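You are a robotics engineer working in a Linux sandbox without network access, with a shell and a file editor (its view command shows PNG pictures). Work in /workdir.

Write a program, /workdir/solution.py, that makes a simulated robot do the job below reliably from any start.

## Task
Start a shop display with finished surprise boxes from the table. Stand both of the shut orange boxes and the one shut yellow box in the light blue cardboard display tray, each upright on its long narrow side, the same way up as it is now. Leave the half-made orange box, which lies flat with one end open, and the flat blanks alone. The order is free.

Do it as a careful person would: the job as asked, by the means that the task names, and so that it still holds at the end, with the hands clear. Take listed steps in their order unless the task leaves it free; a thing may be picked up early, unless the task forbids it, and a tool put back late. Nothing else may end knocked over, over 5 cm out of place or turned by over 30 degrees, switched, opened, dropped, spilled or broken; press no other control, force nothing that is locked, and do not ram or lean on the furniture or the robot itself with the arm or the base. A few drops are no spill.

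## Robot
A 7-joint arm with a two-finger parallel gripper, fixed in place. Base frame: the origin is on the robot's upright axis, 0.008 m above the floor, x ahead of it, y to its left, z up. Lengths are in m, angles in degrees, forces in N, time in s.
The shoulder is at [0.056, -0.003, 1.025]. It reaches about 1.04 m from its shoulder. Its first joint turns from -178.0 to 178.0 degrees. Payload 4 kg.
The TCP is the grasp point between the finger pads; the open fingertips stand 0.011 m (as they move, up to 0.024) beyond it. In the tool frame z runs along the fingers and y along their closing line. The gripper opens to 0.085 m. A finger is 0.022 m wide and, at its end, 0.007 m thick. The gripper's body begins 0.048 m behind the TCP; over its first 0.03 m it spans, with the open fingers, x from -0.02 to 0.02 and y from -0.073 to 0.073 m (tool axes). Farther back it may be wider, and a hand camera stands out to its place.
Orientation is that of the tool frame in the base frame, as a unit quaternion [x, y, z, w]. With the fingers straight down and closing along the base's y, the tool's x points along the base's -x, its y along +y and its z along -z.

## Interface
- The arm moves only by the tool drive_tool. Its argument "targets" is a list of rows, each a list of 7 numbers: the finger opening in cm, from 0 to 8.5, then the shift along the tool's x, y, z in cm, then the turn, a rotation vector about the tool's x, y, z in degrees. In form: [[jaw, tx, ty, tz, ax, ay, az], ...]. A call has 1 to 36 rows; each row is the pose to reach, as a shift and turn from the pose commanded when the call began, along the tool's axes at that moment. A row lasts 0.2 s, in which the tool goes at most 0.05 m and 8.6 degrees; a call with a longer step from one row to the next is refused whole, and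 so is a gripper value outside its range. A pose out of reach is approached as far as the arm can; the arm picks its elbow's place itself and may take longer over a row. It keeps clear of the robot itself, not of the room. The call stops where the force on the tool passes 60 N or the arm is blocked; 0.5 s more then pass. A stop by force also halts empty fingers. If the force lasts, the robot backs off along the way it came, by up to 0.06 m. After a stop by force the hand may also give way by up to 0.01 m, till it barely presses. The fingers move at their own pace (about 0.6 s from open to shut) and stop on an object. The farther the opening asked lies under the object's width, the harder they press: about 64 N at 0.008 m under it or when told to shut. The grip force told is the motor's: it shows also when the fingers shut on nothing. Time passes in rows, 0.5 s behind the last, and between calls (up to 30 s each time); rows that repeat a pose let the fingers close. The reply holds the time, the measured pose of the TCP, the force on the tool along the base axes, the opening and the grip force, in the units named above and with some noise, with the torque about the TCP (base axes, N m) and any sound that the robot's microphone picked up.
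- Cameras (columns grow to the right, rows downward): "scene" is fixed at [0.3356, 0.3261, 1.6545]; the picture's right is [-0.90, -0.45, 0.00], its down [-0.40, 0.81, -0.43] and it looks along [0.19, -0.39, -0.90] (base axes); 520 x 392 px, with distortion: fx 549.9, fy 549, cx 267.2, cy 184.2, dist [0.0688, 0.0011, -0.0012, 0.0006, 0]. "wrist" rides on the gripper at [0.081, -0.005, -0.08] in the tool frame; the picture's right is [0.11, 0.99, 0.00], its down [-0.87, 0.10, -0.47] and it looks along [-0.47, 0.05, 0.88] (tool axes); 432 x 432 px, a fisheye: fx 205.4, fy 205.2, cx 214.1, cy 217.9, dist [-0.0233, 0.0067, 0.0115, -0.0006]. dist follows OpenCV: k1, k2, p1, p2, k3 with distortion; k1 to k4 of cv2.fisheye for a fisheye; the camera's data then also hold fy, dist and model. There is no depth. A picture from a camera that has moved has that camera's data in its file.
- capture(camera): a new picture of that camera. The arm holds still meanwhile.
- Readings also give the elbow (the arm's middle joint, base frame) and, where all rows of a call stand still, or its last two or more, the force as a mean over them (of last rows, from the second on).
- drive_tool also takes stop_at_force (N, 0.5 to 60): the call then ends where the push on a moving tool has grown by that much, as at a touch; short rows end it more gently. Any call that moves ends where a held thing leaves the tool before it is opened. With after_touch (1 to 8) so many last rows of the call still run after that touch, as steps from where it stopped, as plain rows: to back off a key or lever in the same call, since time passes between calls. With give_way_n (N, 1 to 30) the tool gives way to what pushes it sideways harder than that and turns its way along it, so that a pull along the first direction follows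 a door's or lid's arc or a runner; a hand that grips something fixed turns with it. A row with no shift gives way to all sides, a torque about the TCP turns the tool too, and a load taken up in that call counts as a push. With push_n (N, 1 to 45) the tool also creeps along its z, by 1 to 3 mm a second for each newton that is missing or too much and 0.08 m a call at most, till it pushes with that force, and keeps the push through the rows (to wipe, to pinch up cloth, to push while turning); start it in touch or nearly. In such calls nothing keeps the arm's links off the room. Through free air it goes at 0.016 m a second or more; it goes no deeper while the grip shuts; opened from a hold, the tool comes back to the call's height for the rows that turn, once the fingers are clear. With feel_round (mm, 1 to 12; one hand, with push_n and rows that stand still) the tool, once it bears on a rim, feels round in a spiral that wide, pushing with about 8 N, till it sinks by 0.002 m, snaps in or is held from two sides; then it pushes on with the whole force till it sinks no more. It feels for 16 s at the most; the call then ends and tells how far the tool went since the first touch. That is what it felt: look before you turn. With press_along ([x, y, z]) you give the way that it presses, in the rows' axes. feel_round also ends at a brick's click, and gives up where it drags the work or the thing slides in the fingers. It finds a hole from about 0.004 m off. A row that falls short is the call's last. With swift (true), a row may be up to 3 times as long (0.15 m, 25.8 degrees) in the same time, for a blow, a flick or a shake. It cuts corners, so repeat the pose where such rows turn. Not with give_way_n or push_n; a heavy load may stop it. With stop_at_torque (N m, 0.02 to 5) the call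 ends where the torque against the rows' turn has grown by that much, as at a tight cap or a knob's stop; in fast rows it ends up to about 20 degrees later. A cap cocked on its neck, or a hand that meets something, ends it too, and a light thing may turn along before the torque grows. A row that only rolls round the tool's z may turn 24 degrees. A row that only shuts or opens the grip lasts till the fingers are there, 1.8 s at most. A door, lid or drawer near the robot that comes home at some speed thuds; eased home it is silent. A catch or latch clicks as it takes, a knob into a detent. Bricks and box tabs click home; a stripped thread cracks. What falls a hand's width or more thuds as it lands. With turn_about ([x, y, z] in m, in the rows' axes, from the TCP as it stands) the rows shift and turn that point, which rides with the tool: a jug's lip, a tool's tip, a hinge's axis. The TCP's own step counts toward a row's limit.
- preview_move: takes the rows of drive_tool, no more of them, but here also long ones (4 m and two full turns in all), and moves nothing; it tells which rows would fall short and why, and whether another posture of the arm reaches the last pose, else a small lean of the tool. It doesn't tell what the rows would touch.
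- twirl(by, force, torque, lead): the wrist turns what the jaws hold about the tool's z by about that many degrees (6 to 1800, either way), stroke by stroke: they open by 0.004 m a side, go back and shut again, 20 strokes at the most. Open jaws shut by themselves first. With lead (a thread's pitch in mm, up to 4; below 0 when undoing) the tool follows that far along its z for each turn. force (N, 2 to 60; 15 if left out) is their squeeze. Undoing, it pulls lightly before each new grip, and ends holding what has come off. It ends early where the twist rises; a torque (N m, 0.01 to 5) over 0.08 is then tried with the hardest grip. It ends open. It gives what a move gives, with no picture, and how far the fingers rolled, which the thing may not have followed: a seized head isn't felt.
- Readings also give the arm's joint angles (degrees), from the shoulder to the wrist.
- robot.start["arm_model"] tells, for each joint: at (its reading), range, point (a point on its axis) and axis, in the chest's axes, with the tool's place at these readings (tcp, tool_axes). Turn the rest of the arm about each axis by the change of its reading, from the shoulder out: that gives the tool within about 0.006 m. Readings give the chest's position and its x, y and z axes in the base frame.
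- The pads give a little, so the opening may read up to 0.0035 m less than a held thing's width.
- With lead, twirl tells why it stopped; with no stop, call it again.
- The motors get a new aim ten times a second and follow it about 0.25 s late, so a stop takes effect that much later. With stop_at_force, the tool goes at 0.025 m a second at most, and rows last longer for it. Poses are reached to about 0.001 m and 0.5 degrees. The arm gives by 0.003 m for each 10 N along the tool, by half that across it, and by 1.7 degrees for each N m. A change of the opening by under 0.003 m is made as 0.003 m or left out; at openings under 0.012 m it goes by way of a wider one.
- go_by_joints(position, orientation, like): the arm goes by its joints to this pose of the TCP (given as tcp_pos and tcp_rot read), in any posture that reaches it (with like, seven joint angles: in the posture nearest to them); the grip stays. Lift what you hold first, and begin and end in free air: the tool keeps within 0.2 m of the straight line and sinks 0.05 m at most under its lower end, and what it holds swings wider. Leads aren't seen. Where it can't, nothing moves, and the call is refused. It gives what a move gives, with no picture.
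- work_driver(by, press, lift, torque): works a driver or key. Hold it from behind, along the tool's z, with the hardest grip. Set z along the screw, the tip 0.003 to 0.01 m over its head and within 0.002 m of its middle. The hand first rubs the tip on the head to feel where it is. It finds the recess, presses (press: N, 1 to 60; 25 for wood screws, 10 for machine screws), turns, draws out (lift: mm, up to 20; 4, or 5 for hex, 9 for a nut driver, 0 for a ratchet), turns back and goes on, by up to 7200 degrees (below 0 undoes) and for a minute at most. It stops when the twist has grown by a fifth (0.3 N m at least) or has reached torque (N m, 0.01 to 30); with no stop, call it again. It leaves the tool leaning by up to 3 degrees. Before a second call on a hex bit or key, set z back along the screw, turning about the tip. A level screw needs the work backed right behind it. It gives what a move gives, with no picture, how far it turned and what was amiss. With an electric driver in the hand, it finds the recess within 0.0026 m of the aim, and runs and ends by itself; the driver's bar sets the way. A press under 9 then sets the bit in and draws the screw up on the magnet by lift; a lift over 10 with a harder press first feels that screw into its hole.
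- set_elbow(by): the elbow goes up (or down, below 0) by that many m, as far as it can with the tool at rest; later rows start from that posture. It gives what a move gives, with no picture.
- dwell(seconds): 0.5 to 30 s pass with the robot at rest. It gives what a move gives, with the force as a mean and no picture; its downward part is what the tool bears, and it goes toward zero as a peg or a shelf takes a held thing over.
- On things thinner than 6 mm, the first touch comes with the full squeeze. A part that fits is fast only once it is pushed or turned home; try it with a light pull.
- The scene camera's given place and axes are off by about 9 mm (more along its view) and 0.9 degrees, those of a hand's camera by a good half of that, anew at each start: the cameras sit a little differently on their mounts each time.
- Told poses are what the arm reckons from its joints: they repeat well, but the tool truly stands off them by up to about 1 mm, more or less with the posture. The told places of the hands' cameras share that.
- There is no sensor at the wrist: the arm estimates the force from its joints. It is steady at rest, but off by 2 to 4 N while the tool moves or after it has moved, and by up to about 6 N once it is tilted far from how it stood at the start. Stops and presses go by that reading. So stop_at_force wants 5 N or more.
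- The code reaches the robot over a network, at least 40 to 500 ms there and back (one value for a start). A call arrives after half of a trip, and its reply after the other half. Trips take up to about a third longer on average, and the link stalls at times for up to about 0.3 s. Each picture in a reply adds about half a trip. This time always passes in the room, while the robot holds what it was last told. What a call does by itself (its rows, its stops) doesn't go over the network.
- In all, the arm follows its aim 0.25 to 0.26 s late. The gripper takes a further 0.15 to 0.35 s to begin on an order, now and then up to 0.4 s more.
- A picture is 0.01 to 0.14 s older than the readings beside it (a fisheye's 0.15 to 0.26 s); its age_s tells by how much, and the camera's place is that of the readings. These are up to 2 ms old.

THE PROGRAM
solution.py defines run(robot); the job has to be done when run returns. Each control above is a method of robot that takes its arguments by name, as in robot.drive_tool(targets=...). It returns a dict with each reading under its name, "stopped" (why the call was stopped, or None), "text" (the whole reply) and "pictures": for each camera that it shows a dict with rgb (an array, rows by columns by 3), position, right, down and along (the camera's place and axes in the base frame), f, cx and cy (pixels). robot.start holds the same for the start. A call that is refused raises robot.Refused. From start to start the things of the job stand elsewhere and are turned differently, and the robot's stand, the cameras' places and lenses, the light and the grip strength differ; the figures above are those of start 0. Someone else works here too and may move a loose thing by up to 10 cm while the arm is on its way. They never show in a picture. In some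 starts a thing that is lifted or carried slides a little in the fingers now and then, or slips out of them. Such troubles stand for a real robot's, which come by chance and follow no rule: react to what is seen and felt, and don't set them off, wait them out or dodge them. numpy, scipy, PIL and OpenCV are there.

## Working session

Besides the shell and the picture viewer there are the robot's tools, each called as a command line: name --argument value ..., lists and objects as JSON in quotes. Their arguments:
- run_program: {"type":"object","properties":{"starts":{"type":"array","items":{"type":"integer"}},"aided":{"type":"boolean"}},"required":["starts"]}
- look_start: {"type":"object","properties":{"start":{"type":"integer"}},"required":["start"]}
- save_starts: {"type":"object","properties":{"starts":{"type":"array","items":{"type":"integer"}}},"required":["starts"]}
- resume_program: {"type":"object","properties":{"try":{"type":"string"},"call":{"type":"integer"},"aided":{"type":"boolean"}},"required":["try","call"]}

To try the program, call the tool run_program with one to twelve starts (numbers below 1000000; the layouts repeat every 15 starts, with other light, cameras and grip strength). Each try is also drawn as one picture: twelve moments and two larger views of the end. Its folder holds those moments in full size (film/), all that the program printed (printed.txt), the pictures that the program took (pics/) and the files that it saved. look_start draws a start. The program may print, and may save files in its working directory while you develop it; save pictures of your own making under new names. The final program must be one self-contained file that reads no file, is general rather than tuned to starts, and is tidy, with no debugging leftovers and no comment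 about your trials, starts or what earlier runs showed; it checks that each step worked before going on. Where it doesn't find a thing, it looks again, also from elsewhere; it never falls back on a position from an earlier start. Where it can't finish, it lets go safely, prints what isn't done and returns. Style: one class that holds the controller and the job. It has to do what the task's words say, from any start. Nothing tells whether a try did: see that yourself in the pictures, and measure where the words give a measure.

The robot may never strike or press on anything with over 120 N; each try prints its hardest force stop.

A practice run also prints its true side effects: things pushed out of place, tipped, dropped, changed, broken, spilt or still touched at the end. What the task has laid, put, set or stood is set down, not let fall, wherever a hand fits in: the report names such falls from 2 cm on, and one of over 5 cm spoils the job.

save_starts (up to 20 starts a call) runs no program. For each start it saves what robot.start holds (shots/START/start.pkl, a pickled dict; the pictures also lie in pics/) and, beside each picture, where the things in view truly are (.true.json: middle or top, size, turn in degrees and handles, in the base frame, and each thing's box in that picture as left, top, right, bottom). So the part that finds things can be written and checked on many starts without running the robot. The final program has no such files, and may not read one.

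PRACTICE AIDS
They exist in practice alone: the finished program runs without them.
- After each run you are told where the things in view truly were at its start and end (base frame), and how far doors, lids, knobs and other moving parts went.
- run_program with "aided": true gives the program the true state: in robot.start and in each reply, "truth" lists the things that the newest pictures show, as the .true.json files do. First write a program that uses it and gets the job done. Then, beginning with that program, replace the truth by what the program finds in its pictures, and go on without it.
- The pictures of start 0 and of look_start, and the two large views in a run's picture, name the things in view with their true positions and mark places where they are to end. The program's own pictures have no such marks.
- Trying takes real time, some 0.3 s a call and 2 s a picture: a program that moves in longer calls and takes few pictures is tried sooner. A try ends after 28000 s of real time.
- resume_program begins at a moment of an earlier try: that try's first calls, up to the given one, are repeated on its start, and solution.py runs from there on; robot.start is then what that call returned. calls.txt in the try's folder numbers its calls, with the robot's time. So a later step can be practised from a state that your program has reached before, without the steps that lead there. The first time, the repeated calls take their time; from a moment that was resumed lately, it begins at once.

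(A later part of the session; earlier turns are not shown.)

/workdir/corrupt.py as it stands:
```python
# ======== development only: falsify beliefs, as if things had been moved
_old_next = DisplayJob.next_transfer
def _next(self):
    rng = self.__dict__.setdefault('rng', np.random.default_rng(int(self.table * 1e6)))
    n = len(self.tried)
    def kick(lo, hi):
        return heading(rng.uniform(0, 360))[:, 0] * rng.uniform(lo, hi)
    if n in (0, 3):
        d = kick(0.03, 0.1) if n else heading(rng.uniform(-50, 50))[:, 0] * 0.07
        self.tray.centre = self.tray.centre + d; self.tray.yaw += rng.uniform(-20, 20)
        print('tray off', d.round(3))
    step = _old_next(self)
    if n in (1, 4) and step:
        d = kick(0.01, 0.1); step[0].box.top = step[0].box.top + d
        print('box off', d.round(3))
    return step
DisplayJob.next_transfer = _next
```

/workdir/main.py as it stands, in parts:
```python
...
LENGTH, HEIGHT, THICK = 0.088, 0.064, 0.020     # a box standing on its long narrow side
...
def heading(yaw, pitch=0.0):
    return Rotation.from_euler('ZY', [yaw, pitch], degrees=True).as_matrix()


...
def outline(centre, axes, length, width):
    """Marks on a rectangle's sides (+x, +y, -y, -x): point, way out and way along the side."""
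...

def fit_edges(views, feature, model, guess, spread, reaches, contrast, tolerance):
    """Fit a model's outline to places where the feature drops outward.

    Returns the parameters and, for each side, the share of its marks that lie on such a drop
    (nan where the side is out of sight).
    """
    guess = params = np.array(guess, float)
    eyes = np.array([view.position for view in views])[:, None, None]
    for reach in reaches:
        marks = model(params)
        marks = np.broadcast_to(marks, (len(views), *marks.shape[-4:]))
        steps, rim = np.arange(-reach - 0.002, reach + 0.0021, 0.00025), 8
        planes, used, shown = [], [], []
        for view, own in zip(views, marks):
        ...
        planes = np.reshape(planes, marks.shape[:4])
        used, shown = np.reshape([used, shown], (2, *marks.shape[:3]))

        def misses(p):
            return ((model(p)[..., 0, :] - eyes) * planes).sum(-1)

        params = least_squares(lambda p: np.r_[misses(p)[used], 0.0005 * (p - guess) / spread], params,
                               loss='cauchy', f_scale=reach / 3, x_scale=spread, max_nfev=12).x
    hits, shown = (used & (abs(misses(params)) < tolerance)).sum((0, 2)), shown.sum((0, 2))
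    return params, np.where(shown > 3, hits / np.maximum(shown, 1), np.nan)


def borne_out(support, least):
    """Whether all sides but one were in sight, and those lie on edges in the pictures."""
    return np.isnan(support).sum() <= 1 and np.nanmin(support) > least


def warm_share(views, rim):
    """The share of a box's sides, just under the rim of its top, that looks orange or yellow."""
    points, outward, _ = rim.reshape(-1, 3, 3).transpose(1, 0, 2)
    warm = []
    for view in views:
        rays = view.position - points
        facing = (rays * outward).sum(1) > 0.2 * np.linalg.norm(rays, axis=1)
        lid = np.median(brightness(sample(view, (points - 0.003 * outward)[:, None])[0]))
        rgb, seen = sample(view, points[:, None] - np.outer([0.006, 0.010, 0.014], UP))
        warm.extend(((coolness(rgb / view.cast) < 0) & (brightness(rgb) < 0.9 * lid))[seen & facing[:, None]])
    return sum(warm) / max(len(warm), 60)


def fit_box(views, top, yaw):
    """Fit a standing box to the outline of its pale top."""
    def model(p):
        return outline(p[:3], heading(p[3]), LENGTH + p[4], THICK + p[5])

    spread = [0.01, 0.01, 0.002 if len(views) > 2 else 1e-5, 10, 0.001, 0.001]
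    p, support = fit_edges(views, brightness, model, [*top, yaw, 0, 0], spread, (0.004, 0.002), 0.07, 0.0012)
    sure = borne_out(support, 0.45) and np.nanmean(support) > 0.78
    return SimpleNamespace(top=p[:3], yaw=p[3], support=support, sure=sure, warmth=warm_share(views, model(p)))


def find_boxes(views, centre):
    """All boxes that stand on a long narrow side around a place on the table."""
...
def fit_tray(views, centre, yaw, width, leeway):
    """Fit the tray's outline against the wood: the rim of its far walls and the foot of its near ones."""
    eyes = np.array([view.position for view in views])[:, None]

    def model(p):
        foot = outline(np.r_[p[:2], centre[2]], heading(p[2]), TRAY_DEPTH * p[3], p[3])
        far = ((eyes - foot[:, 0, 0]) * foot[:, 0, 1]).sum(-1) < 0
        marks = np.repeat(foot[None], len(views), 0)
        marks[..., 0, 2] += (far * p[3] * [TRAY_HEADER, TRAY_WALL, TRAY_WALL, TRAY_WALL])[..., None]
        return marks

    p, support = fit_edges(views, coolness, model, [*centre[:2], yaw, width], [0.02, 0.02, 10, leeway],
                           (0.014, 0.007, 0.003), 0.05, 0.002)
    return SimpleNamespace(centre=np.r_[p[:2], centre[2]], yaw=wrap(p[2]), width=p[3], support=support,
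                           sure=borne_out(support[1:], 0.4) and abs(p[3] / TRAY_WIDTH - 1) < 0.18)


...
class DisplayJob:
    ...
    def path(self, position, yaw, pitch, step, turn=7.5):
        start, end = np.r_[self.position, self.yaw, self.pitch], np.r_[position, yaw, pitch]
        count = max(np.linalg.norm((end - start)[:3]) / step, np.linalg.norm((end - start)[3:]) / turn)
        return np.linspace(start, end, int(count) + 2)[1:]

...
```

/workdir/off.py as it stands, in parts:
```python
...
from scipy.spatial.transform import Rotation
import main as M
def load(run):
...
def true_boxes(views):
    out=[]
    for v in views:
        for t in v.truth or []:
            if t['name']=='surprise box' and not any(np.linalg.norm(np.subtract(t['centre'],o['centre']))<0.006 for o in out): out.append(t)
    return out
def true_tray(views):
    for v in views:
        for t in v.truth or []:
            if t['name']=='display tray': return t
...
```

View /workdir/pics/a.png

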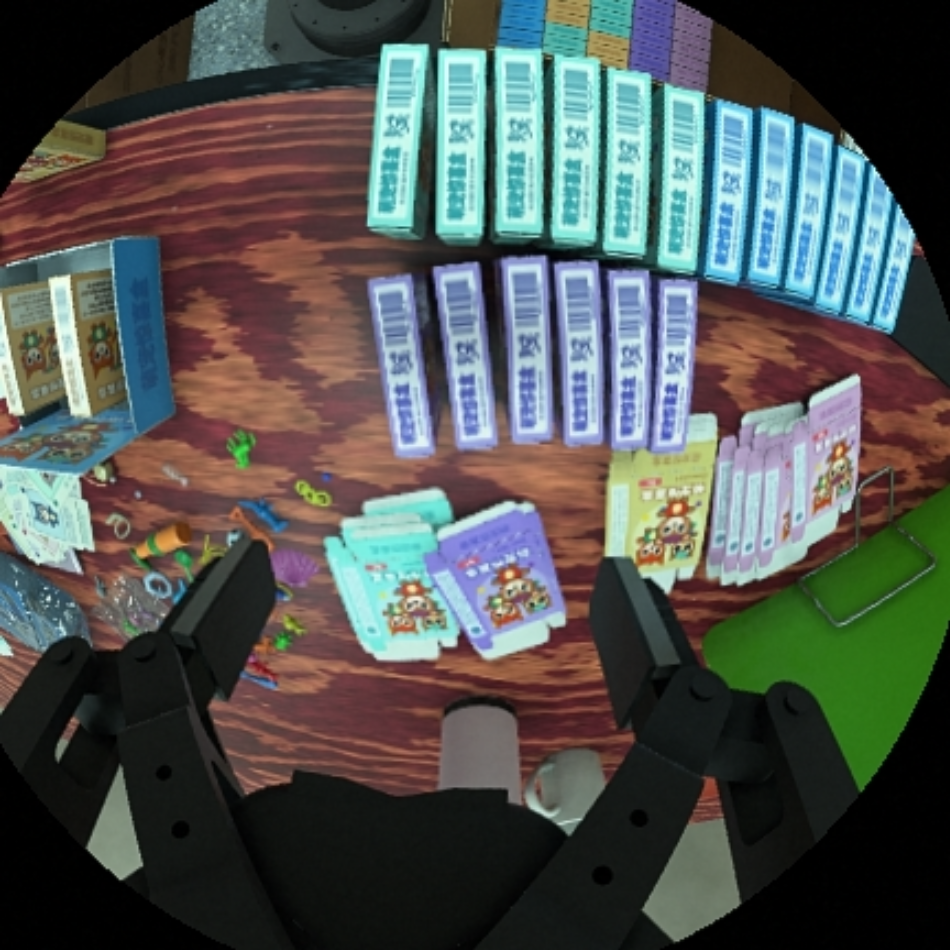

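```bash
cd /workdir && python3 - <<'E'
import re
s=open('main.py').read()
old=s[s.index("def fit_edges"):s.index("def warm_share")]
new=old.replace('''    Returns the parameters and, for each side, the share of its marks that lie on such a drop
    (nan where the side is out of sight).
''','''    Returns the parameters, for each side the share of its marks that lie on such a drop (nan where
    the side is out of sight), and for each view the number of those marks.
''').replace('''    hits, shown = (used & (abs(misses(params)) < tolerance)).sum((0, 2)), shown.sum((0, 2))
    return params, np.where(shown > 3, hits / np.maximum(shown, 1), np.nan)
''','''    hits, shown = used & (abs(misses(params)) < tolerance), shown.sum((0, 2))
    return params, np.where(shown > 3, hits.sum((0, 2)) / np.maximum(shown, 1), np.nan), hits.sum((1, 2))
''')
s=s.replace(old,new)
s=s.replace("p, support = fit_edges(views, brightness","p, support, votes = fit_edges(views, brightness").replace("p, support = fit_edges(views, coolness","p, support, _ = fit_edges(views, coolness")
s=s.replace("support=support, sure=sure, warmth","support=support, votes=votes, sure=sure, warmth")
open('main.py','w').write(s)
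E
cat > bench.py <<'E'
import sys,glob,pickle,os
from off import *
from multiprocessing import Pool
def one(r):
  try:
    V,table,L=load(r[5:])
    S=V[:6]
    tr=true_tray(S)
    c=np.r_[tr['top'][:2],table]
  except Exception as e: return []
  out=[]
  groups=[S]; cur=[]
  for v in V[6:]:
      if 'scan' in v.tag: cur.append(v)
      elif cur: groups.append(cur); cur=[]
  if cur: groups.append(cur)
  for gi,G in enumerate(groups[:4]):
      T=true_boxes(G); B=M.find_boxes(G,c)
      for b in B:
        t=min(T,key=lambda t:np.linalg.norm(b.top[:2]-t['centre'][:2]))
        out.append(dict(run=r[5:],g=gi,warm=b.warmth,top=b.top,err=np.linalg.norm(b.top[:2]-t['centre'][:2]),dist=np.linalg.norm(b.top[:2]-c[:2]),sup=b.support,votes=b.votes,sure=b.sure))
  for v in V:
      if 'pick' in v.tag:
        T=true_boxes([v]); t=min(T,key=lambda t:np.linalg.norm(t['centre']-v.tcp))
        if np.linalg.norm((t['centre']-v.tcp)[:2])>0.029: continue
        top=np.add(t['centre'],(0,0,0.0315)); yaw=t['yaw']+90
        b=M.fit_box([v],top,yaw)
        out.append(dict(run=r[5:],g=-1,n=v.n,warm=b.warmth,top=b.top,err=np.linalg.norm(b.top-top),dist=0,sup=b.support,votes=b.votes,sure=b.sure))
        rng=np.random.default_rng(v.n)
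        for k in range(12):
            d=M.heading(yaw+(rng.uniform(0,360) if k>3 else 180*k))[:,0]*rng.uniform(0.004,0.04)
            b=M.fit_box([v],top+d,yaw)
            out.append(dict(run=r[5:],g=-2,n=v.n,k=k,warm=b.warmth,top=b.top,err=np.linalg.norm(b.top-top),off=(b.top-top)@M.heading(yaw),dist=0,sup=b.support,votes=b.votes,sure=b.sure))
  return out
R=sorted(r for r in sum([glob.glob(f'runs/{a}*') for a in sys.argv[1:]],[]) if os.path.exists(r+'/log.pkl'))
with Pool(2) as p: X=p.map(one,R,1)
pickle.dump(sum(X,[]),open('bench.pkl','wb'))
print(sum(bool(x) for x in X),'runs')
E
time OMP_NUM_THREADS=1 python3 bench.py 008 016 018 026 032
```

```text
37 runs
real	1m45.504s
user	3m2.307s
sys	0m19.264s
```

```bash
cd /workdir && cat > rep.py <<'E'
import pickle,numpy as np
D=pickle.load(open('bench.pkl','rb'))
f=lambda d:(d['run'],d['g'],d.get('n'),round(float(d['warm']),2),d['top'].round(3).tolist(),round(float(d['err']),4),d['sup'].round(2).tolist(),d['votes'].tolist(),bool(d['sure']))
T=[d for d in D if d['g']>=0 and d['warm']>0.5 and d['err']<0.004]
print('true warm',len(T),'weakest side',np.sort([np.nanmin(d['sup']) for d in T])[:12].round(2))
print('second weakest',np.sort([np.sort(np.nan_to_num(d['sup']))[1] for d in T])[:12].round(2))
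print('second view votes',np.sort([np.sort(d['votes'])[-2] for d in T])[:20])
for d in T:
    if not d['sure']: print('  unsure',f(d))
print('false warm')
for d in D:
    if d['g']>=0 and d['warm']>0.4 and d['err']>=0.004 and (np.nansum(d['sup'])>2.6 or d['sure']): print('  ',f(d))
C=[d for d in D if d['g']==-1]
print('close',len(C),np.sort([np.nanmin(d['sup']) for d in C])[:25].round(2),np.sort([np.sort(np.nan_to_num(d['sup']))[1] for d in C])[:12].round(2), 'err',np.sort([d['err'] for d in C])[-4:].round(4))
print([f(d) for d in C if not d['sure']][:6])
W=[d for d in D if d['g']==-2 and d['err']>0.004]
print('wrong close fits',len(W),'sure',sum(d['sure'] for d in W))
for d in sorted(W,key=lambda d:-np.nansum(d['sup'])-d['sure'])[:14]: print('  ',d['run'],d['n'],d['off'].round(3),d['sup'].round(2),d['sure'])
E
python3 rep.py
```

```text
true warm 371 weakest side [0.53 0.53 0.54 0.54 0.56 0.56 0.58 0.61 0.63 0.63 0.64 0.64]
second weakest [0.75 0.79 0.83 0.84 0.88 0.9  0.9  0.9  0.92 0.92 0.92 0.92]
second view votes [38 40 40 40 41 41 41 41 42 42 43 43 44 44 45 45 45 45 45 45]
false warm
   ('008_start17', 3, None, 0.74, [0.838, 0.311, 0.818], 0.1, [1.0, 0.38, 1.0, 0.35], [0, 35, 0], False)
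   ('008_start20', 2, None, 0.64, [0.758, 0.372, 0.811], 0.1031, [1.0, 0.31, 1.0, 0.43], [0, 38, 1], False)
   ('016_start23', 3, None, 0.65, [0.813, 0.001, 0.818], 0.1538, [0.67, 0.58, 0.58, 1.0], [34, 0, 0], False)
   ('016_start28', 0, None, 0.58, [0.772, -0.273, 0.791], 0.2659, [0.79, 0.83, 0.67, 0.5], [0, 33, 0, 0, 0, 34], False)
   ('016_start28', 3, None, 0.79, [0.83, 0.204, 0.807], 0.0803, [0.75, 0.92, 0.5, 0.58], [0, 19, 15], False)
   ('016_start31', 1, None, 0.57, [0.831, 0.336, 0.798], 0.1079, [1.0, 0.5, 0.95, 0.3], [7, 0, 11, 26, 0], False)
   ('016_start33', 1, None, 0.45, [0.793, 0.212, 0.823], 0.0807, [1.0, 0.82, 0.67, 0.38], [0, 13, 22, 3], False)
   ('018_start36', 1, None, 0.56, [0.72, 0.27, 0.811], 0.0856, [0.92, 0.6, 0.67, 0.53], [0, 14, 27, 0], False)
   ('018_start37', 1, None, 1.0, [0.855, -0.312, 0.815], 0.3492, [1.0, 0.77, 0.53, 0.88], [31, 0, 0, 14], True)
close 124 [0.25 0.33 0.33 0.33 0.42 0.42 0.42 0.42 0.42 0.5  0.5  0.67 0.75 0.83
 0.83 0.88 0.92 0.92 0.92 0.92 1.   1.   1.   1.   1.  ] [1. 1. 1. 1. 1. 1. 1. 1. 1. 1. 1. 1.] err [0.0029 0.0031 0.0032 0.0035]
[('032_start37', -1, 113, 0.42, [0.525, -0.014, 0.815], 0.0003, [0.25, 1.0, 1.0, 1.0], [39], False), ('032_start37', -1, 261, 0.5, [0.525, -0.014, 0.815], 0.0005, [0.42, 1.0, 1.0, 1.0], [39], False), ('032_start37', -1, 279, 0.47, [0.525, -0.015, 0.815], 0.0006, [0.42, 1.0, 1.0, 1.0], [41], False), ('032_start37', -1, 297, 0.52, [0.525, -0.014, 0.815], 0.0002, [0.33, 1.0, 1.0, 1.0], [40], False), ('032_start37', -1, 334, 0.45, [0.525, -0.015, 0.816], 0.0008, [0.42, 1.0, 1.0, 1.0], [41], False), ('032_start37', -1, 352, 0.43, [0.525, -0.015, 0.815], 0.0007, [0.33, 1.0, 1.0, 1.0], [37], False)]
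wrong close fits 1300 sure 12
   016_start27 30 [ 0.004  0.    -0.   ] [1.   1.   1.   0.92] True
   018_start35 30 [ 0.004 -0.001 -0.   ] [1.   1.   1.   0.92] True
   008_start7 389 [ 0.004  0.    -0.   ] [1.   1.   1.   0.83] True
   016_start29 30 [ 0.004  0.    -0.   ] [1.   1.   1.   0.83] True
   018_start27 30 [ 0.005  0.    -0.   ] [1.   1.   1.   0.83] True
   008_start20 29 [-0.004 -0.003 -0.   ] [0.75 1.   1.   0.92] True
   016_start32 79 [ 0.005  0.    -0.   ] [1.   1.   1.   0.67] True
   032_start37 113 [0.007 0.    0.   ] [0.5  1.   1.   0.92] True
   032_start37 279 [0.007 0.    0.   ] [0.5  1.   1.   0.92] True
   032_start37 370 [ 0.007 -0.     0.   ] [0.5  1.   1.   0.92] True
   008_start20 64 [-0.031  0.     0.   ] [0.75 0.73 0.92 1.  ] True
   008_start18 66 [0.033 0.001 0.   ] [ nan 1.   0.92 0.58] True
   008_start23 277 [-0.012 -0.    -0.   ] [0.17 1.   1.   1.  ] False
   008_start23 637 [-0.011  0.    -0.   ] [0.17 1.   1.   1.  ] False
```

```bash
cd /workdir && python3 - <<'E'
s=open('main.py').read()
s=s.replace('''    """Fit a standing box to the outline of its pale top."""
''','''    """Fit a standing box to the outline of its pale top.

    One end may be unclear, as the lid's rim doubles its edge. Two views must agree where there are
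    several, since a panel of a flat blank can pass for a top in one.
    """
''')
s=s.replace('''    sure = borne_out(support, 0.45) and np.nanmean(support) > 0.78
''','''    sure = np.sum(support > 0.7) >= 3 and min(sorted(votes)[-2:]) > 24 and abs(p[2] - top[2]) < 0.008
''')
open('main.py','w').write(s)
E
grep -n borne_out main.py; OMP_NUM_THREADS=1 python3 bench.py 008 016 018 026 032; python3 rep.py
```

```text
289:def borne_out(support, least):
350:                           sure=borne_out(support[1:], 0.4) and abs(p[3] / TRAY_WIDTH - 1) < 0.18)
37 runs
true warm 371 weakest side [0.53 0.53 0.54 0.54 0.56 0.56 0.58 0.61 0.63 0.63 0.64 0.64]
second weakest [0.75 0.79 0.83 0.84 0.88 0.9  0.9  0.9  0.92 0.92 0.92 0.92]
second view votes [38 40 40 40 41 41 41 41 42 42 43 43 44 44 45 45 45 45 45 45]
false warm
   ('008_start17', 3, None, 0.74, [0.838, 0.311, 0.818], 0.1, [1.0, 0.38, 1.0, 0.35], [0, 35, 0], False)
   ('008_start20', 2, None, 0.64, [0.758, 0.372, 0.811], 0.1031, [1.0, 0.31, 1.0, 0.43], [0, 38, 1], False)
   ('016_start23', 3, None, 0.65, [0.813, 0.001, 0.818], 0.1538, [0.67, 0.58, 0.58, 1.0], [34, 0, 0], False)
   ('016_start28', 0, None, 0.58, [0.772, -0.273, 0.791], 0.2659, [0.79, 0.83, 0.67, 0.5], [0, 33, 0, 0, 0, 34], False)
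   ('016_start28', 3, None, 0.79, [0.83, 0.204, 0.807], 0.0803, [0.75, 0.92, 0.5, 0.58], [0, 19, 15], False)
   ('016_start31', 1, None, 0.57, [0.831, 0.336, 0.798], 0.1079, [1.0, 0.5, 0.95, 0.3], [7, 0, 11, 26, 0], False)
   ('016_start33', 1, None, 0.45, [0.793, 0.212, 0.823], 0.0807, [1.0, 0.82, 0.67, 0.38], [0, 13, 22, 3], False)
   ('018_start36', 1, None, 0.56, [0.72, 0.27, 0.811], 0.0856, [0.92, 0.6, 0.67, 0.53], [0, 14, 27, 0], False)
   ('018_start37', 1, None, 1.0, [0.855, -0.312, 0.815], 0.3492, [1.0, 0.77, 0.53, 0.88], [31, 0, 0, 14], False)
close 124 [0.25 0.33 0.33 0.33 0.42 0.42 0.42 0.42 0.42 0.5  0.5  0.67 0.75 0.83
 0.83 0.88 0.92 0.92 0.92 0.92 1.   1.   1.   1.   1.  ] [1. 1. 1. 1. 1. 1. 1. 1. 1. 1. 1. 1.] err [0.0029 0.0031 0.0032 0.0035]
[]
wrong close fits 1300 sure 106
   016_start27 30 [ 0.004  0.    -0.   ] [1.   1.   1.   0.92] True
   018_start35 30 [ 0.004 -0.001 -0.   ] [1.   1.   1.   0.92] True
   008_start7 389 [ 0.004  0.    -0.   ] [1.   1.   1.   0.83] True
   016_start29 30 [ 0.004  0.    -0.   ] [1.   1.   1.   0.83] True
   018_start27 30 [ 0.005  0.    -0.   ] [1.   1.   1.   0.83] True
   008_start20 29 [-0.004 -0.003 -0.   ] [0.75 1.   1.   0.92] True
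   016_start32 79 [ 0.005  0.    -0.   ] [1.   1.   1.   0.67] True
   032_start37 113 [0.007 0.    0.   ] [0.5  1.   1.   0.92] True
   032_start37 279 [0.007 0.    0.   ] [0.5  1.   1.   0.92] True
   032_start37 370 [ 0.007 -0.     0.   ] [0.5  1.   1.   0.92] True
   008_start20 64 [-0.031  0.     0.   ] [0.75 0.73 0.92 1.  ] True
   008_start23 277 [-0.012 -0.    -0.   ] [0.17 1.   1.   1.  ] True
   008_start23 637 [-0.011  0.    -0.   ] [0.17 1.   1.   1.  ] True
   008_start23 637 [-0.011  0.    -0.   ] [0.17 1.   1.   1.  ] True
```

```bash
cd /workdir && sed -n 255,325p main.py && python3 - <<'E'
import pickle,numpy as np
D=pickle.load(open('bench.pkl','rb'))
W=[d for d in D if d['g']==-2 and d['err']>0.008 and d['sure']]
print(len(W),'random-direction ones:',sum(d['k']>3 for d in W),'of',sum(d['g']==-2 and d['k']>3 for d in D))
print(np.histogram([np.nanmin(d['sup']) for d in W],np.arange(0,1.01,0.1))[0])
E
```

```text
    """Fit a model's outline to places where the feature drops outward.

    Returns the parameters, for each side the share of its marks that lie on such a drop (nan where
    the side is out of sight), and for each view the number of those marks.
    """
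    guess = params = np.array(guess, float)
    eyes = np.array([view.position for view in views])[:, None, None]
    for reach in reaches:
        marks = model(params)
        marks = np.broadcast_to(marks, (len(views), *marks.shape[-4:]))
        steps, rim = np.arange(-reach - 0.002, reach + 0.0021, 0.00025), 8
        planes, used, shown = [], [], []
        for view, own in zip(views, marks):
            points, outward, along = own.reshape(-1, 3, 3).transpose(1, 0, 2)
            rgb, seen = sample(view, points[:, None] + steps[:, None] * outward[:, None])
            profile, rows = feature(rgb), np.arange(len(points))
            drop = -ndimage.gaussian_filter1d(profile, 2.5, order=1) * (1 - 0.3 * (steps / reach) ** 2)
            at = rim + np.argmax(drop[:, rim:-rim], axis=1)
            normal = np.cross(points + steps[at, None] * outward - view.position, along)
            planes.append(normal / np.linalg.norm(normal, axis=1, keepdims=True))
            shown.append(seen.all(1) & (abs((planes[-1] * outward).sum(1)) > 0.4))
            used.append(shown[-1] & (profile[rows, at - rim] - profile[rows, at + rim] > contrast))
        planes = np.reshape(planes, marks.shape[:4])
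        used, shown = np.reshape([used, shown], (2, *marks.shape[:3]))

        def misses(p):
            return ((model(p)[..., 0, :] - eyes) * planes).sum(-1)

        params = least_squares(lambda p: np.r_[misses(p)[used], 0.0005 * (p - guess) / spread], params,
                               loss='cauchy', f_scale=reach / 3, x_scale=spread, max_nfev=12).x
    hits, shown = used & (abs(misses(params)) < tolerance), shown.sum((0, 2))
    return params, np.where(shown > 3, hits.sum((0, 2)) / np.maximum(shown, 1), np.nan), hits.sum((1, 2))


def borne_out(support, least):
    """Whether all sides but one were in sight, and those lie on edges in the pictures."""
    return np.isnan(support).sum() <= 1 and np.nanmin(support) > least


def warm_share(views, rim):
    """The share of a box's sides, just under the rim of its top, that looks orange or yellow."""
    points, outward, _ = rim.reshape(-1, 3, 3).transpose(1, 0, 2)
    warm = []
    for view in views:
        rays = view.position - points
        facing = (rays * outward).sum(1) > 0.2 * np.linalg.norm(rays, axis=1)
        lid = np.median(brightness(sample(view, (points - 0.003 * outward)[:, None])[0]))
        rgb, seen = sample(view, points[:, None] - np.outer([0.006, 0.010, 0.014], UP))
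        warm.extend(((coolness(rgb / view.cast) < 0) & (brightness(rgb) < 0.9 * lid))[seen & facing[:, None]])
    return sum(warm) / max(len(warm), 60)


def fit_box(views, top, yaw):
    """Fit a standing box to the outline of its pale top.

    One end may be unclear, as the lid's rim doubles its edge. Two views must agree where there are
    several, since a panel of a flat blank can pass for a top in one.
    """
    def model(p):
        return outline(p[:3], heading(p[3]), LENGTH + p[4], THICK + p[5])

    spread = [0.01, 0.01, 0.002 if len(views) > 2 else 1e-5, 10, 0.001, 0.001]
    p, support, votes = fit_edges(views, brightness, model, [*top, yaw, 0, 0], spread, (0.004, 0.002), 0.07, 0.0012)
    sure = np.sum(support > 0.7) >= 3 and min(sorted(votes)[-2:]) > 24 and abs(p[2] - top[2]) < 0.008
    return SimpleNamespace(top=p[:3], yaw=p[3], support=support, votes=votes, sure=sure, warmth=warm_share(views, model(p)))


def find_boxes(views, centre):
    """All boxes that stand on a long narrow side around a place on the table."""
    grid = plane(centre, (0.24, 0.36), 0.0015, centre[2] + HEIGHT)
    image, seen = mosaic(views, grid, brightness)
91 random-direction ones: 39 of 992
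[54 18 10  2  2  4  0  1  0  0]
```

```bash
cd /workdir && python3 - <<'E'
s=open('main.py').read()
s=s.replace('''            used.append(shown[-1] & (profile[rows, at - rim] - profile[rows, at + rim] > contrast))
''','''            level = ndimage.uniform_filter1d(profile, rim - 1)
            used.append(shown[-1] & (level[rows, at - 5] - level[rows, at + 5] > contrast))
''')
s=s.replace("spread, (0.004, 0.002), 0.07, 0.0012)","spread, (0.004, 0.002), 0.06, np.array([[0.0022], [0.0012], [0.0012], [0.0022]]))")
open('main_b.py','w').write(s)
E
sed 's/import main as M/import main_b as M/' off.py > off_b.py; sed 's/from off import/from off_b import/' bench.py > bench_b.py; OMP_NUM_THREADS=1 python3 bench_b.py 008 016 018 026 032; python3 rep.py | head -24; python3 - <<'E'
import pickle,numpy as np
D=pickle.load(open('/workdir/bench.pkl','rb'))
W=[d for d in D if d['g']==-2 and d['err']>0.008 and d['sure']]
print(len(W),'random-direction ones:',sum(d['k']>3 for d in W),'of',sum(d['g']==-2 and d['k']>3 for d in D))
print(np.histogram([np.nanmin(d['sup']) for d in W],np.arange(0,1.01,0.1))[0])
E
```

```text
37 runs
true warm 371 weakest side [0.67 0.72 0.78 0.8  0.81 0.81 0.81 0.81 0.83 0.83 0.83 0.83]
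second weakest [0.92 0.94 0.96 0.96 0.97 0.97 0.97 0.97 0.97 0.97 0.97 0.97]
second view votes [41 44 46 46 46 47 47 47 47 47 47 47 47 47 47 47 47 48 48 48]
false warm
   ('008_start17', 3, None, 0.74, [0.838, 0.312, 0.817], 0.1004, [1.0, 0.38, 1.0, 0.29], [0, 34, 0], False)
   ('008_start18', 2, None, 0.74, [0.812, 0.223, 0.801], 0.092, [0.75, 0.57, 0.41, 0.88], [0, 11, 21, 0, 0, 13, 22, 0, 26, 13, 0, 4], False)
   ('016_start23', 2, None, 0.58, [0.574, -0.143, 0.817], 0.1266, [0.72, 0.54, 0.4, 1.0], [27, 18, 16], False)
   ('016_start23', 3, None, 0.64, [0.813, 0.001, 0.818], 0.154, [0.75, 0.58, 0.42, 1.0], [33, 0, 0], False)
   ('016_start28', 0, None, 0.57, [0.772, -0.273, 0.791], 0.2662, [0.71, 0.88, 0.67, 0.46], [0, 33, 0, 0, 0, 32], False)
   ('016_start28', 3, None, 0.7, [0.831, 0.205, 0.807], 0.0803, [0.92, 0.92, 0.5, 0.83], [0, 22, 17], False)
   ('016_start29', 1, None, 0.54, [0.934, 0.131, 0.806], 0.185, [0.75, 0.4, 0.62, 0.92], [0, 35, 10, 0], False)
   ('016_start33', 1, None, 0.46, [0.793, 0.211, 0.823], 0.0805, [1.0, 0.75, 0.75, 0.33], [0, 10, 24, 4], False)
   ('018_start36', 1, None, 0.56, [0.719, 0.269, 0.813], 0.0849, [0.92, 0.6, 0.67, 0.53], [0, 14, 27, 0], False)
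   ('018_start37', 1, None, 0.99, [0.855, -0.311, 0.815], 0.3488, [1.0, 0.69, 0.47, 1.0], [31, 0, 0, 15], False)
   ('032_start37', 1, None, 0.49, [0.765, 0.362, 0.809], 0.1201, [1.0, 0.46, 1.0, 0.29], [0, 29, 8, 0], False)
close 124 [1. 1. 1. 1. 1. 1. 1. 1. 1. 1. 1. 1. 1. 1. 1. 1. 1. 1. 1. 1. 1. 1. 1. 1.
 1.] [1. 1. 1. 1. 1. 1. 1. 1. 1. 1. 1. 1.] err [0.0029 0.0031 0.0032 0.0035]
[]
wrong close fits 1310 sure 137
   008_start23 397 [-0.005  0.     0.   ] [1. 1. 1. 1.] True
   016_start32 79 [ 0.005  0.    -0.   ] [1. 1. 1. 1.] True
   016_start27 30 [ 0.004  0.    -0.   ] [1.   1.   1.   0.92] True
   018_start35 30 [ 0.004 -0.001 -0.   ] [1.   1.   1.   0.92] True
   008_start7 389 [ 0.004  0.    -0.   ] [1.   1.   1.   0.83] True
124 random-direction ones: 55 of 992
[39 18 18  5 15 24  5  0  0  0]
```

```bash
cd /workdir && python3 - <<'E'
s=open('main.py').read()
s=s.replace('''            used.append(shown[-1] & (profile[rows, at - rim] - profile[rows, at + rim] > contrast))
''','''            level = ndimage.uniform_filter1d(profile, 7)
            used.append(shown[-1] & (level[rows, at - 5] - level[rows, at + 5] > contrast))
''')
a=s.index("def fit_box"); b=s.index("def find_boxes")
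s=s[:a]+'''def fit_box(views, top, yaw):
    """Fit a standing box to the outline of its pale top.

    The ends get more tolerance, as a lid's rim doubles their edge. Where there are several views, two
    must agree, since in one a panel of a flat blank can pass for a top.
    """
    def model(p):
        return outline(p[:3], heading(p[3]), LENGTH + p[4], THICK + p[5])

    spread = [0.01, 0.01, 0.002 if len(views) > 2 else 1e-5, 10, 0.001, 0.001]
    p, support, votes = fit_edges(views, brightness, model, [*top, yaw, 0, 0], spread,
                                  (0.004, 0.002), 0.06, [[0.0022], [0.0012], [0.0012], [0.0022]])
    sure = borne_out(support, 0.55) and np.nanmean(support) > 0.83 and min(sorted(votes)[-2:]) > 28
    return SimpleNamespace(top=p[:3], yaw=p[3], support=support, sure=sure, warmth=warm_share(views, model(p)))


'''+s[b:]
open('main.py','w').write(s)
E
rm main_b.py off_b.py bench_b.py; sed -i 's/votes=b.votes/votes=np.zeros(2)/' bench.py; OMP_NUM_THREADS=1 python3 bench.py 008 016 018 026 032 027; python3 rep.py | cut -c1-200 | head -28; cat main.py tail.py corrupt.py > solution.py
```

```text
41 runs
true warm 418 weakest side [0.67 0.72 0.73 0.78 0.79 0.8  0.81 0.81 0.81 0.81 0.83 0.83]
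second weakest [0.92 0.93 0.94 0.96 0.96 0.97 0.97 0.97 0.97 0.97 0.97 0.97]
second view votes [0. 0. 0. 0. 0. 0. 0. 0. 0. 0. 0. 0. 0. 0. 0. 0. 0. 0. 0. 0.]
false warm
   ('008_start17', 3, None, 0.74, [0.838, 0.312, 0.817], 0.1004, [1.0, 0.38, 1.0, 0.29], [0.0, 0.0], False)
   ('008_start18', 2, None, 0.74, [0.812, 0.223, 0.801], 0.092, [0.75, 0.57, 0.41, 0.88], [0.0, 0.0], False)
   ('016_start23', 2, None, 0.58, [0.574, -0.143, 0.817], 0.1266, [0.72, 0.54, 0.4, 1.0], [0.0, 0.0], False)
   ('016_start23', 3, None, 0.64, [0.813, 0.001, 0.818], 0.154, [0.75, 0.58, 0.42, 1.0], [0.0, 0.0], False)
   ('016_start28', 0, None, 0.57, [0.772, -0.273, 0.791], 0.2662, [0.71, 0.88, 0.67, 0.46], [0.0, 0.0], False)
   ('016_start28', 3, None, 0.7, [0.831, 0.205, 0.807], 0.0803, [0.92, 0.92, 0.5, 0.83], [0.0, 0.0], False)
   ('016_start29', 1, None, 0.54, [0.934, 0.131, 0.806], 0.185, [0.75, 0.4, 0.62, 0.92], [0.0, 0.0], False)
   ('016_start33', 1, None, 0.46, [0.793, 0.211, 0.823], 0.0805, [1.0, 0.75, 0.75, 0.33], [0.0, 0.0], False)
   ('018_start36', 1, None, 0.56, [0.719, 0.269, 0.813], 0.0849, [0.92, 0.6, 0.67, 0.53], [0.0, 0.0], False)
   ('018_start37', 1, None, 0.99, [0.855, -0.311, 0.815], 0.3488, [1.0, 0.69, 0.47, 1.0], [0.0, 0.0], False)
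   ('027_start36', 1, None, 0.44, [0.821, 0.295, 0.812], 0.1805, [1.0, 0.43, 0.55, 1.0], [0.0, 0.0], False)
   ('027_start36', 3, None, 0.42, [0.822, 0.295, 0.812], 0.1813, [1.0, 0.29, 0.73, 0.83], [0.0, 0.0], False)
   ('027_start36', 3, None, 0.69, [0.72, 0.269, 0.812], 0.0855, [0.8, 0.67, 0.67, 0.56], [0.0, 0.0], False)
   ('027_start37', 2, None, 0.55, [0.56, -0.157, 0.815], 0.1471, [1.0, 0.42, 0.5, 1.0], [0.0, 0.0], False)
   ('027_start38', 2, None, 0.86, [0.852, -0.34, 0.819], 0.324, [0.58, 0.75, 0.5, 1.0], [0.0, 0.0], False)
   ('027_start38', 3, None, 0.68, [0.765, 0.321, 0.818], 0.115, [1.0, 0.31, 0.92, 0.52], [0.0, 0.0], False)
   ('032_start37', 1, None, 0.49, [0.765, 0.362, 0.809], 0.1201, [1.0, 0.46, 1.0, 0.29], [0.0, 0.0], False)
close 149 [1. 1. 1. 1. 1. 1. 1. 1. 1. 1. 1. 1. 1. 1. 1. 1. 1. 1. 1. 1. 1. 1. 1. 1.
 1.] [1. 1. 1. 1. 1. 1. 1. 1. 1. 1. 1. 1.] err [0.0029 0.0031 0.0032 0.0035]
[]
wrong close fits 1576 sure 22
   008_start23 397 [-0.005  0.     0.   ] [1. 1. 1. 1.] True
   016_start32 79 [ 0.005  0.    -0.   ] [1. 1. 1. 1.] True
   016_start27 30 [ 0.004  0.    -0.   ] [1.   1.   1.   0.92] True
```

run_program --starts '[37,38]' --aided true

```text
start 37: the program ran to its end; ended at 262 s after 205 calls; force stops 0; side effects: none; picture: runs/033_start37/film.png
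truly, at the start (base frame, m): surprise box middle [0.574, 0.143, 0.784], turned 70.0 degrees; display tray top [0.664, 0.022, 0.753], turned -88.0 degrees; surprise box middle [0.567, 0.199, 0.784], turned -91.0 degrees; surprise box middle [0.525, -0.014, 0.784], turned 2.0 degrees; yellow surprise box lid middle [0.523, 0.031, 0.784], turned to 0.0 degrees (shut 0.0, open 100.0); half-made box barcode panel middle [0.558, -0.139, 0.764], turned to 90.0 degrees (shut 1.0, open 179.0); half-made box front panel middle [0.587, -0.152, 0.775], turned to 90.0 degrees (shut 1.0, open 179.0); half-made box top lid tab middle [0.602, -0.116, 0.773], turned to 90.0 degrees (shut 0.0, open 90.0); half-made box bottom flap middle [0.565, -0.2, 0.776], turned to 90.0 degrees (shut 0.0, open 100.0); half-made box bottom flap tab middle [0.559, -0.213, 0.777], turned to 0.0 degrees (shut 0.0, open 90.0); half-made box top lid middle [0.605, -0.111, 0.764], turned to -0.0 degrees (shut 0.0, open 100.0); leftmost orange flat box blank front panel middle [0.646, -0.138, 0.754], turned to 3.0 degrees (shut 1.0, open 179.0); leftmost orange surprise box lid middle [0.531, 0.158, 0.784], turned to -0.0 degrees (shut 0.0, open 100.0); rightmost orange flat box blank bottom flap middle [0.596, -0.238, 0.756], turned to 90.0 degrees (shut 0.0, open 100.0); rightmost orange flat box blank bottom flap tab middle [0.585, -0.247, 0.756], turned to 0.0 degrees (shut 0.0, open 90.0); display tray middle [0.664, 0.022, 0.804], turned -88.0 degrees
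truly, at the end (base frame, m): surprise box middle [0.662, 0.022, 0.785], turned -87.0 degrees; display tray top [0.664, 0.022, 0.753], turned -88.0 degrees; surprise box middle [0.661, 0.06, 0.785], turned -87.0 degrees; surprise box middle [0.664, -0.015, 0.785], turned -88.0 degrees; surprise box middle [0.664, 0.267, 0.784], turned -78.0 degrees; surprise box middle [0.656, 0.297, 0.784], turned -77.0 degrees; surprise box middle [0.554, 0.255, 0.784], turned -89.0 degrees; surprise box middle [0.555, 0.283, 0.784], turned -85.0 degrees; surprise box middle [0.648, 0.324, 0.784], turned -79.0 degrees; surprise box middle [0.551, 0.308, 0.784], turned -84.0 degrees; surprise box middle [0.646, 0.349, 0.784], turned -77.0 degrees; toy horse middle [0.746, 0.147, 0.755], turned -47.0 degrees; surprise box middle [0.55, 0.333, 0.784], turned -85.0 degrees; toy bicycle middle [0.775, 0.2, 0.753], turned -108.0 degrees; surprise box middle [0.645, 0.374, 0.784], turned -77.0 degrees; bottom green flat box blank bottom flap tab middle [0.771, 0.266, 0.754], turned to 0.0 degrees (shut 0.0, open 90.0)
truly, parts that move: yellow surprise box lid turns from 0 (shut) to 100 (open) degrees: 0 at the start, 0 to 0 on the way, 0 at the end; half-made box barcode panel turns from 1 (shut) to 179 (open) degrees: 90 at the start, 90 to 90 on the way, 90 at the end; half-made box front panel turns from 1 (shut) to 179 (open) degrees: 90 at the start, 90 to 90 on the way, 90 at the end; half-made box top lid tab turns from 0 (shut) to 90 (open) degrees: 90 at the start, 90 to 90 on the way, 90 at the end; half-made box bottom flap turns from 0 (shut) to 100 (open) degrees: 90 at the start, 90 to 90 on the way, 90 at the end; half-made box bottom flap tab turns from 0 (shut) to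 90 (open) degrees: 0 at the start, 0 to 0 on the way, 0 at the end; half-made box top lid turns from 0 (shut) to 100 (open) degrees: -0 at the start, -0 to -0 on the way, -0 at the end; leftmost orange flat box blank front panel turns from 1 (shut) to 179 (open) degrees: 3 at the start, 3 to 3 on the way, 3 at the end
tray off [ 0.045 -0.054 -0.   ]
box off [-0.002 -0.041  0.   ]
tray off [-0.066 -0.022  0.   ]
Done: all 3 boxes stand in the tray.

start 38: the program ran to its end; ended at 337 s after 265 calls; force stops 0; side effects: none; picture: runs/033_start38/film.png
truly, at the start (base frame, m): surprise box middle [0.548, 0.111, 0.786], turned -89.0 degrees; display tray top [0.661, -0.007, 0.755], turned -89.0 degrees; surprise box middle [0.544, 0.157, 0.786], turned 79.0 degrees; surprise box middle [0.531, 0.003, 0.786], turned 17.0 degrees; half-made box barcode panel middle [0.551, -0.166, 0.766], turned to 90.0 degrees (shut 1.0, open 179.0); yellow surprise box lid middle [0.517, 0.046, 0.786], turned to 0.0 degrees (shut 0.0, open 100.0); half-made box front panel middle [0.58, -0.179, 0.777], turned to 90.0 degrees (shut 1.0, open 179.0); half-made box bottom flap middle [0.557, -0.227, 0.779], turned to 90.0 degrees (shut 0.0, open 100.0); half-made box bottom flap tab middle [0.551, -0.24, 0.779], turned to 0.0 degrees (shut 0.0, open 90.0); leftmost orange flat box blank front panel middle [0.64, -0.166, 0.756], turned to 3.0 degrees (shut 1.0, open 179.0); rightmost orange flat box blank bottom flap middle [0.587, -0.266, 0.758], turned to 90.0 degrees (shut 0.0, open 100.0); rightmost orange flat box blank bottom flap tab middle [0.576, -0.274, 0.758], turned to 0.0 degrees (shut 0.0, open 90.0); display tray middle [0.661, -0.007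, 0.81], turned -89.0 degrees; rightmost orange flat box blank front panel middle [0.629, -0.233, 0.759], turned to 8.0 degrees (shut 1.0, open 179.0); rightmost orange flat box blank top left dust flap middle [0.656, -0.185, 0.758], turned to -0.0 degrees (shut -30.0, open 110.0); rightmost orange surprise box lid middle [0.499, 0.165, 0.786], turned to 0.0 degrees (shut 0.0, open 100.0)
truly, at the end (base frame, m): surprise box middle [0.658, 0.034, 0.787], turned -89.0 degrees; surprise box middle [0.659, -0.007, 0.787], turned -88.0 degrees; surprise box middle [0.659, -0.046, 0.787], turned -89.0 degrees; surprise box middle [0.556, 0.228, 0.786], turned -90.0 degrees; surprise box middle [0.666, 0.238, 0.786], turned -79.0 degrees; surprise box middle [0.557, 0.256, 0.786], turned -86.0 degrees; surprise box middle [0.658, 0.268, 0.786], turned -78.0 degrees; surprise box middle [0.554, 0.281, 0.786], turned -85.0 degrees; surprise box middle [0.652, 0.296, 0.786], turned -80.0 degrees; surprise box middle [0.553, 0.306, 0.786], turned -86.0 degrees; display tray middle [0.661, -0.007, 0.81], turned -89.0 degrees; surprise box middle [0.65, 0.321, 0.786], turned -78.0 degrees; surprise box middle [0.555, 0.33, 0.786], turned -86.0 degrees; surprise box middle [0.65, 0.346, 0.786], turned -78.0 degrees; toy dinosaur middle [0.781, 0.139, 0.759], turned -124.0 degrees; toy horse middle [0.781, 0.085, 0.758], turned -99.0 degrees
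truly, parts that move: half-made box barcode panel turns from 1 (shut) to 179 (open) degrees: 90 at the start, 90 to 90 on the way, 90 at the end; yellow surprise box lid turns from 0 (shut) to 100 (open) degrees: 0 at the start, 0 to 0 on the way, 0 at the end; half-made box front panel turns from 1 (shut) to 179 (open) degrees: 90 at the start, 90 to 90 on the way, 90 at the end; half-made box bottom flap turns from 0 (shut) to 100 (open) degrees: 90 at the start, 90 to 90 on the way, 90 at the end; half-made box bottom flap tab turns from 0 (shut) to 90 (open) degrees: 0 at the start, 0 to 0 on the way, 0 at the end; leftmost orange flat box blank front panel turns from 1 (shut) to 179 (open) degrees: 3 at the start, 3 to 3 on the way, 3 at the end; rightmost orange flat box blank bottom flap turns from 0 (shut) to 100 (open) degrees: 90 at the start, 90 to 90 on the way, 90 at the end; rightmost orange flat box blank bottom flap tab turns from 0 (shut) to 90 (open) degrees: 0 at the start, 0 to 0 on the way, 0 at the end
tray off [ 0.063 -0.031 -0.   ]
box off [ 0.023 -0.027  0.   ]
tray off [ 0.034 -0.013  0.   ]
box off [ 0.047 -0.031  0.   ]
Done: all 3 boxes stand in the tray.
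```

```bash
cd /workdir && cat main.py tail.py > solution.py && cat stats.py
```

```text
import sys,glob,re
from off import *
for r in sorted(sum([glob.glob(f'runs/{a}*') for a in sys.argv[1:]],[])):
    V,table,L=load(r[5:])
    T=true_boxes(V[:6]); tz=np.mean([t['foot_top_z'][0] for t in T]+[t['centre'][2]-0.032 for t in T])
    t0=[t for t in L[0]['truth'] if t['name'] in('surprise box',)]
    tr=true_tray(V[:6]); c=np.array(tr['top'])
    moved=[t['centre'] for t in t0 if np.linalg.norm(np.subtract(t['centre'],c))<0.23 and min(np.linalg.norm(np.subtract(t['centre'],o['centre'])) for o in true_boxes(V[4:8]))>0.004]
    near=sum(np.linalg.norm(np.subtract(t['centre'],c)[:2])<0.25 and (np.subtract(t['centre'],c)@M.heading(tr['yaw']+90))[1]<0.22 for t in T)
    hand=[]
    for v in V:
        if v.held:
            b=min((t for t in v.truth if t['name']=='surprise box'),key=lambda t:np.linalg.norm(t['centre']-v.tcp))
            d=(b['centre']-v.tcp)@v.tool; hand.append((round(d[0]*1e3),round(d[2]*1e3),b['tilt']))
    print(r[5:],'table err %.1f'%(1e3*(table-tz)),'n',near,moved or '',hand)
```

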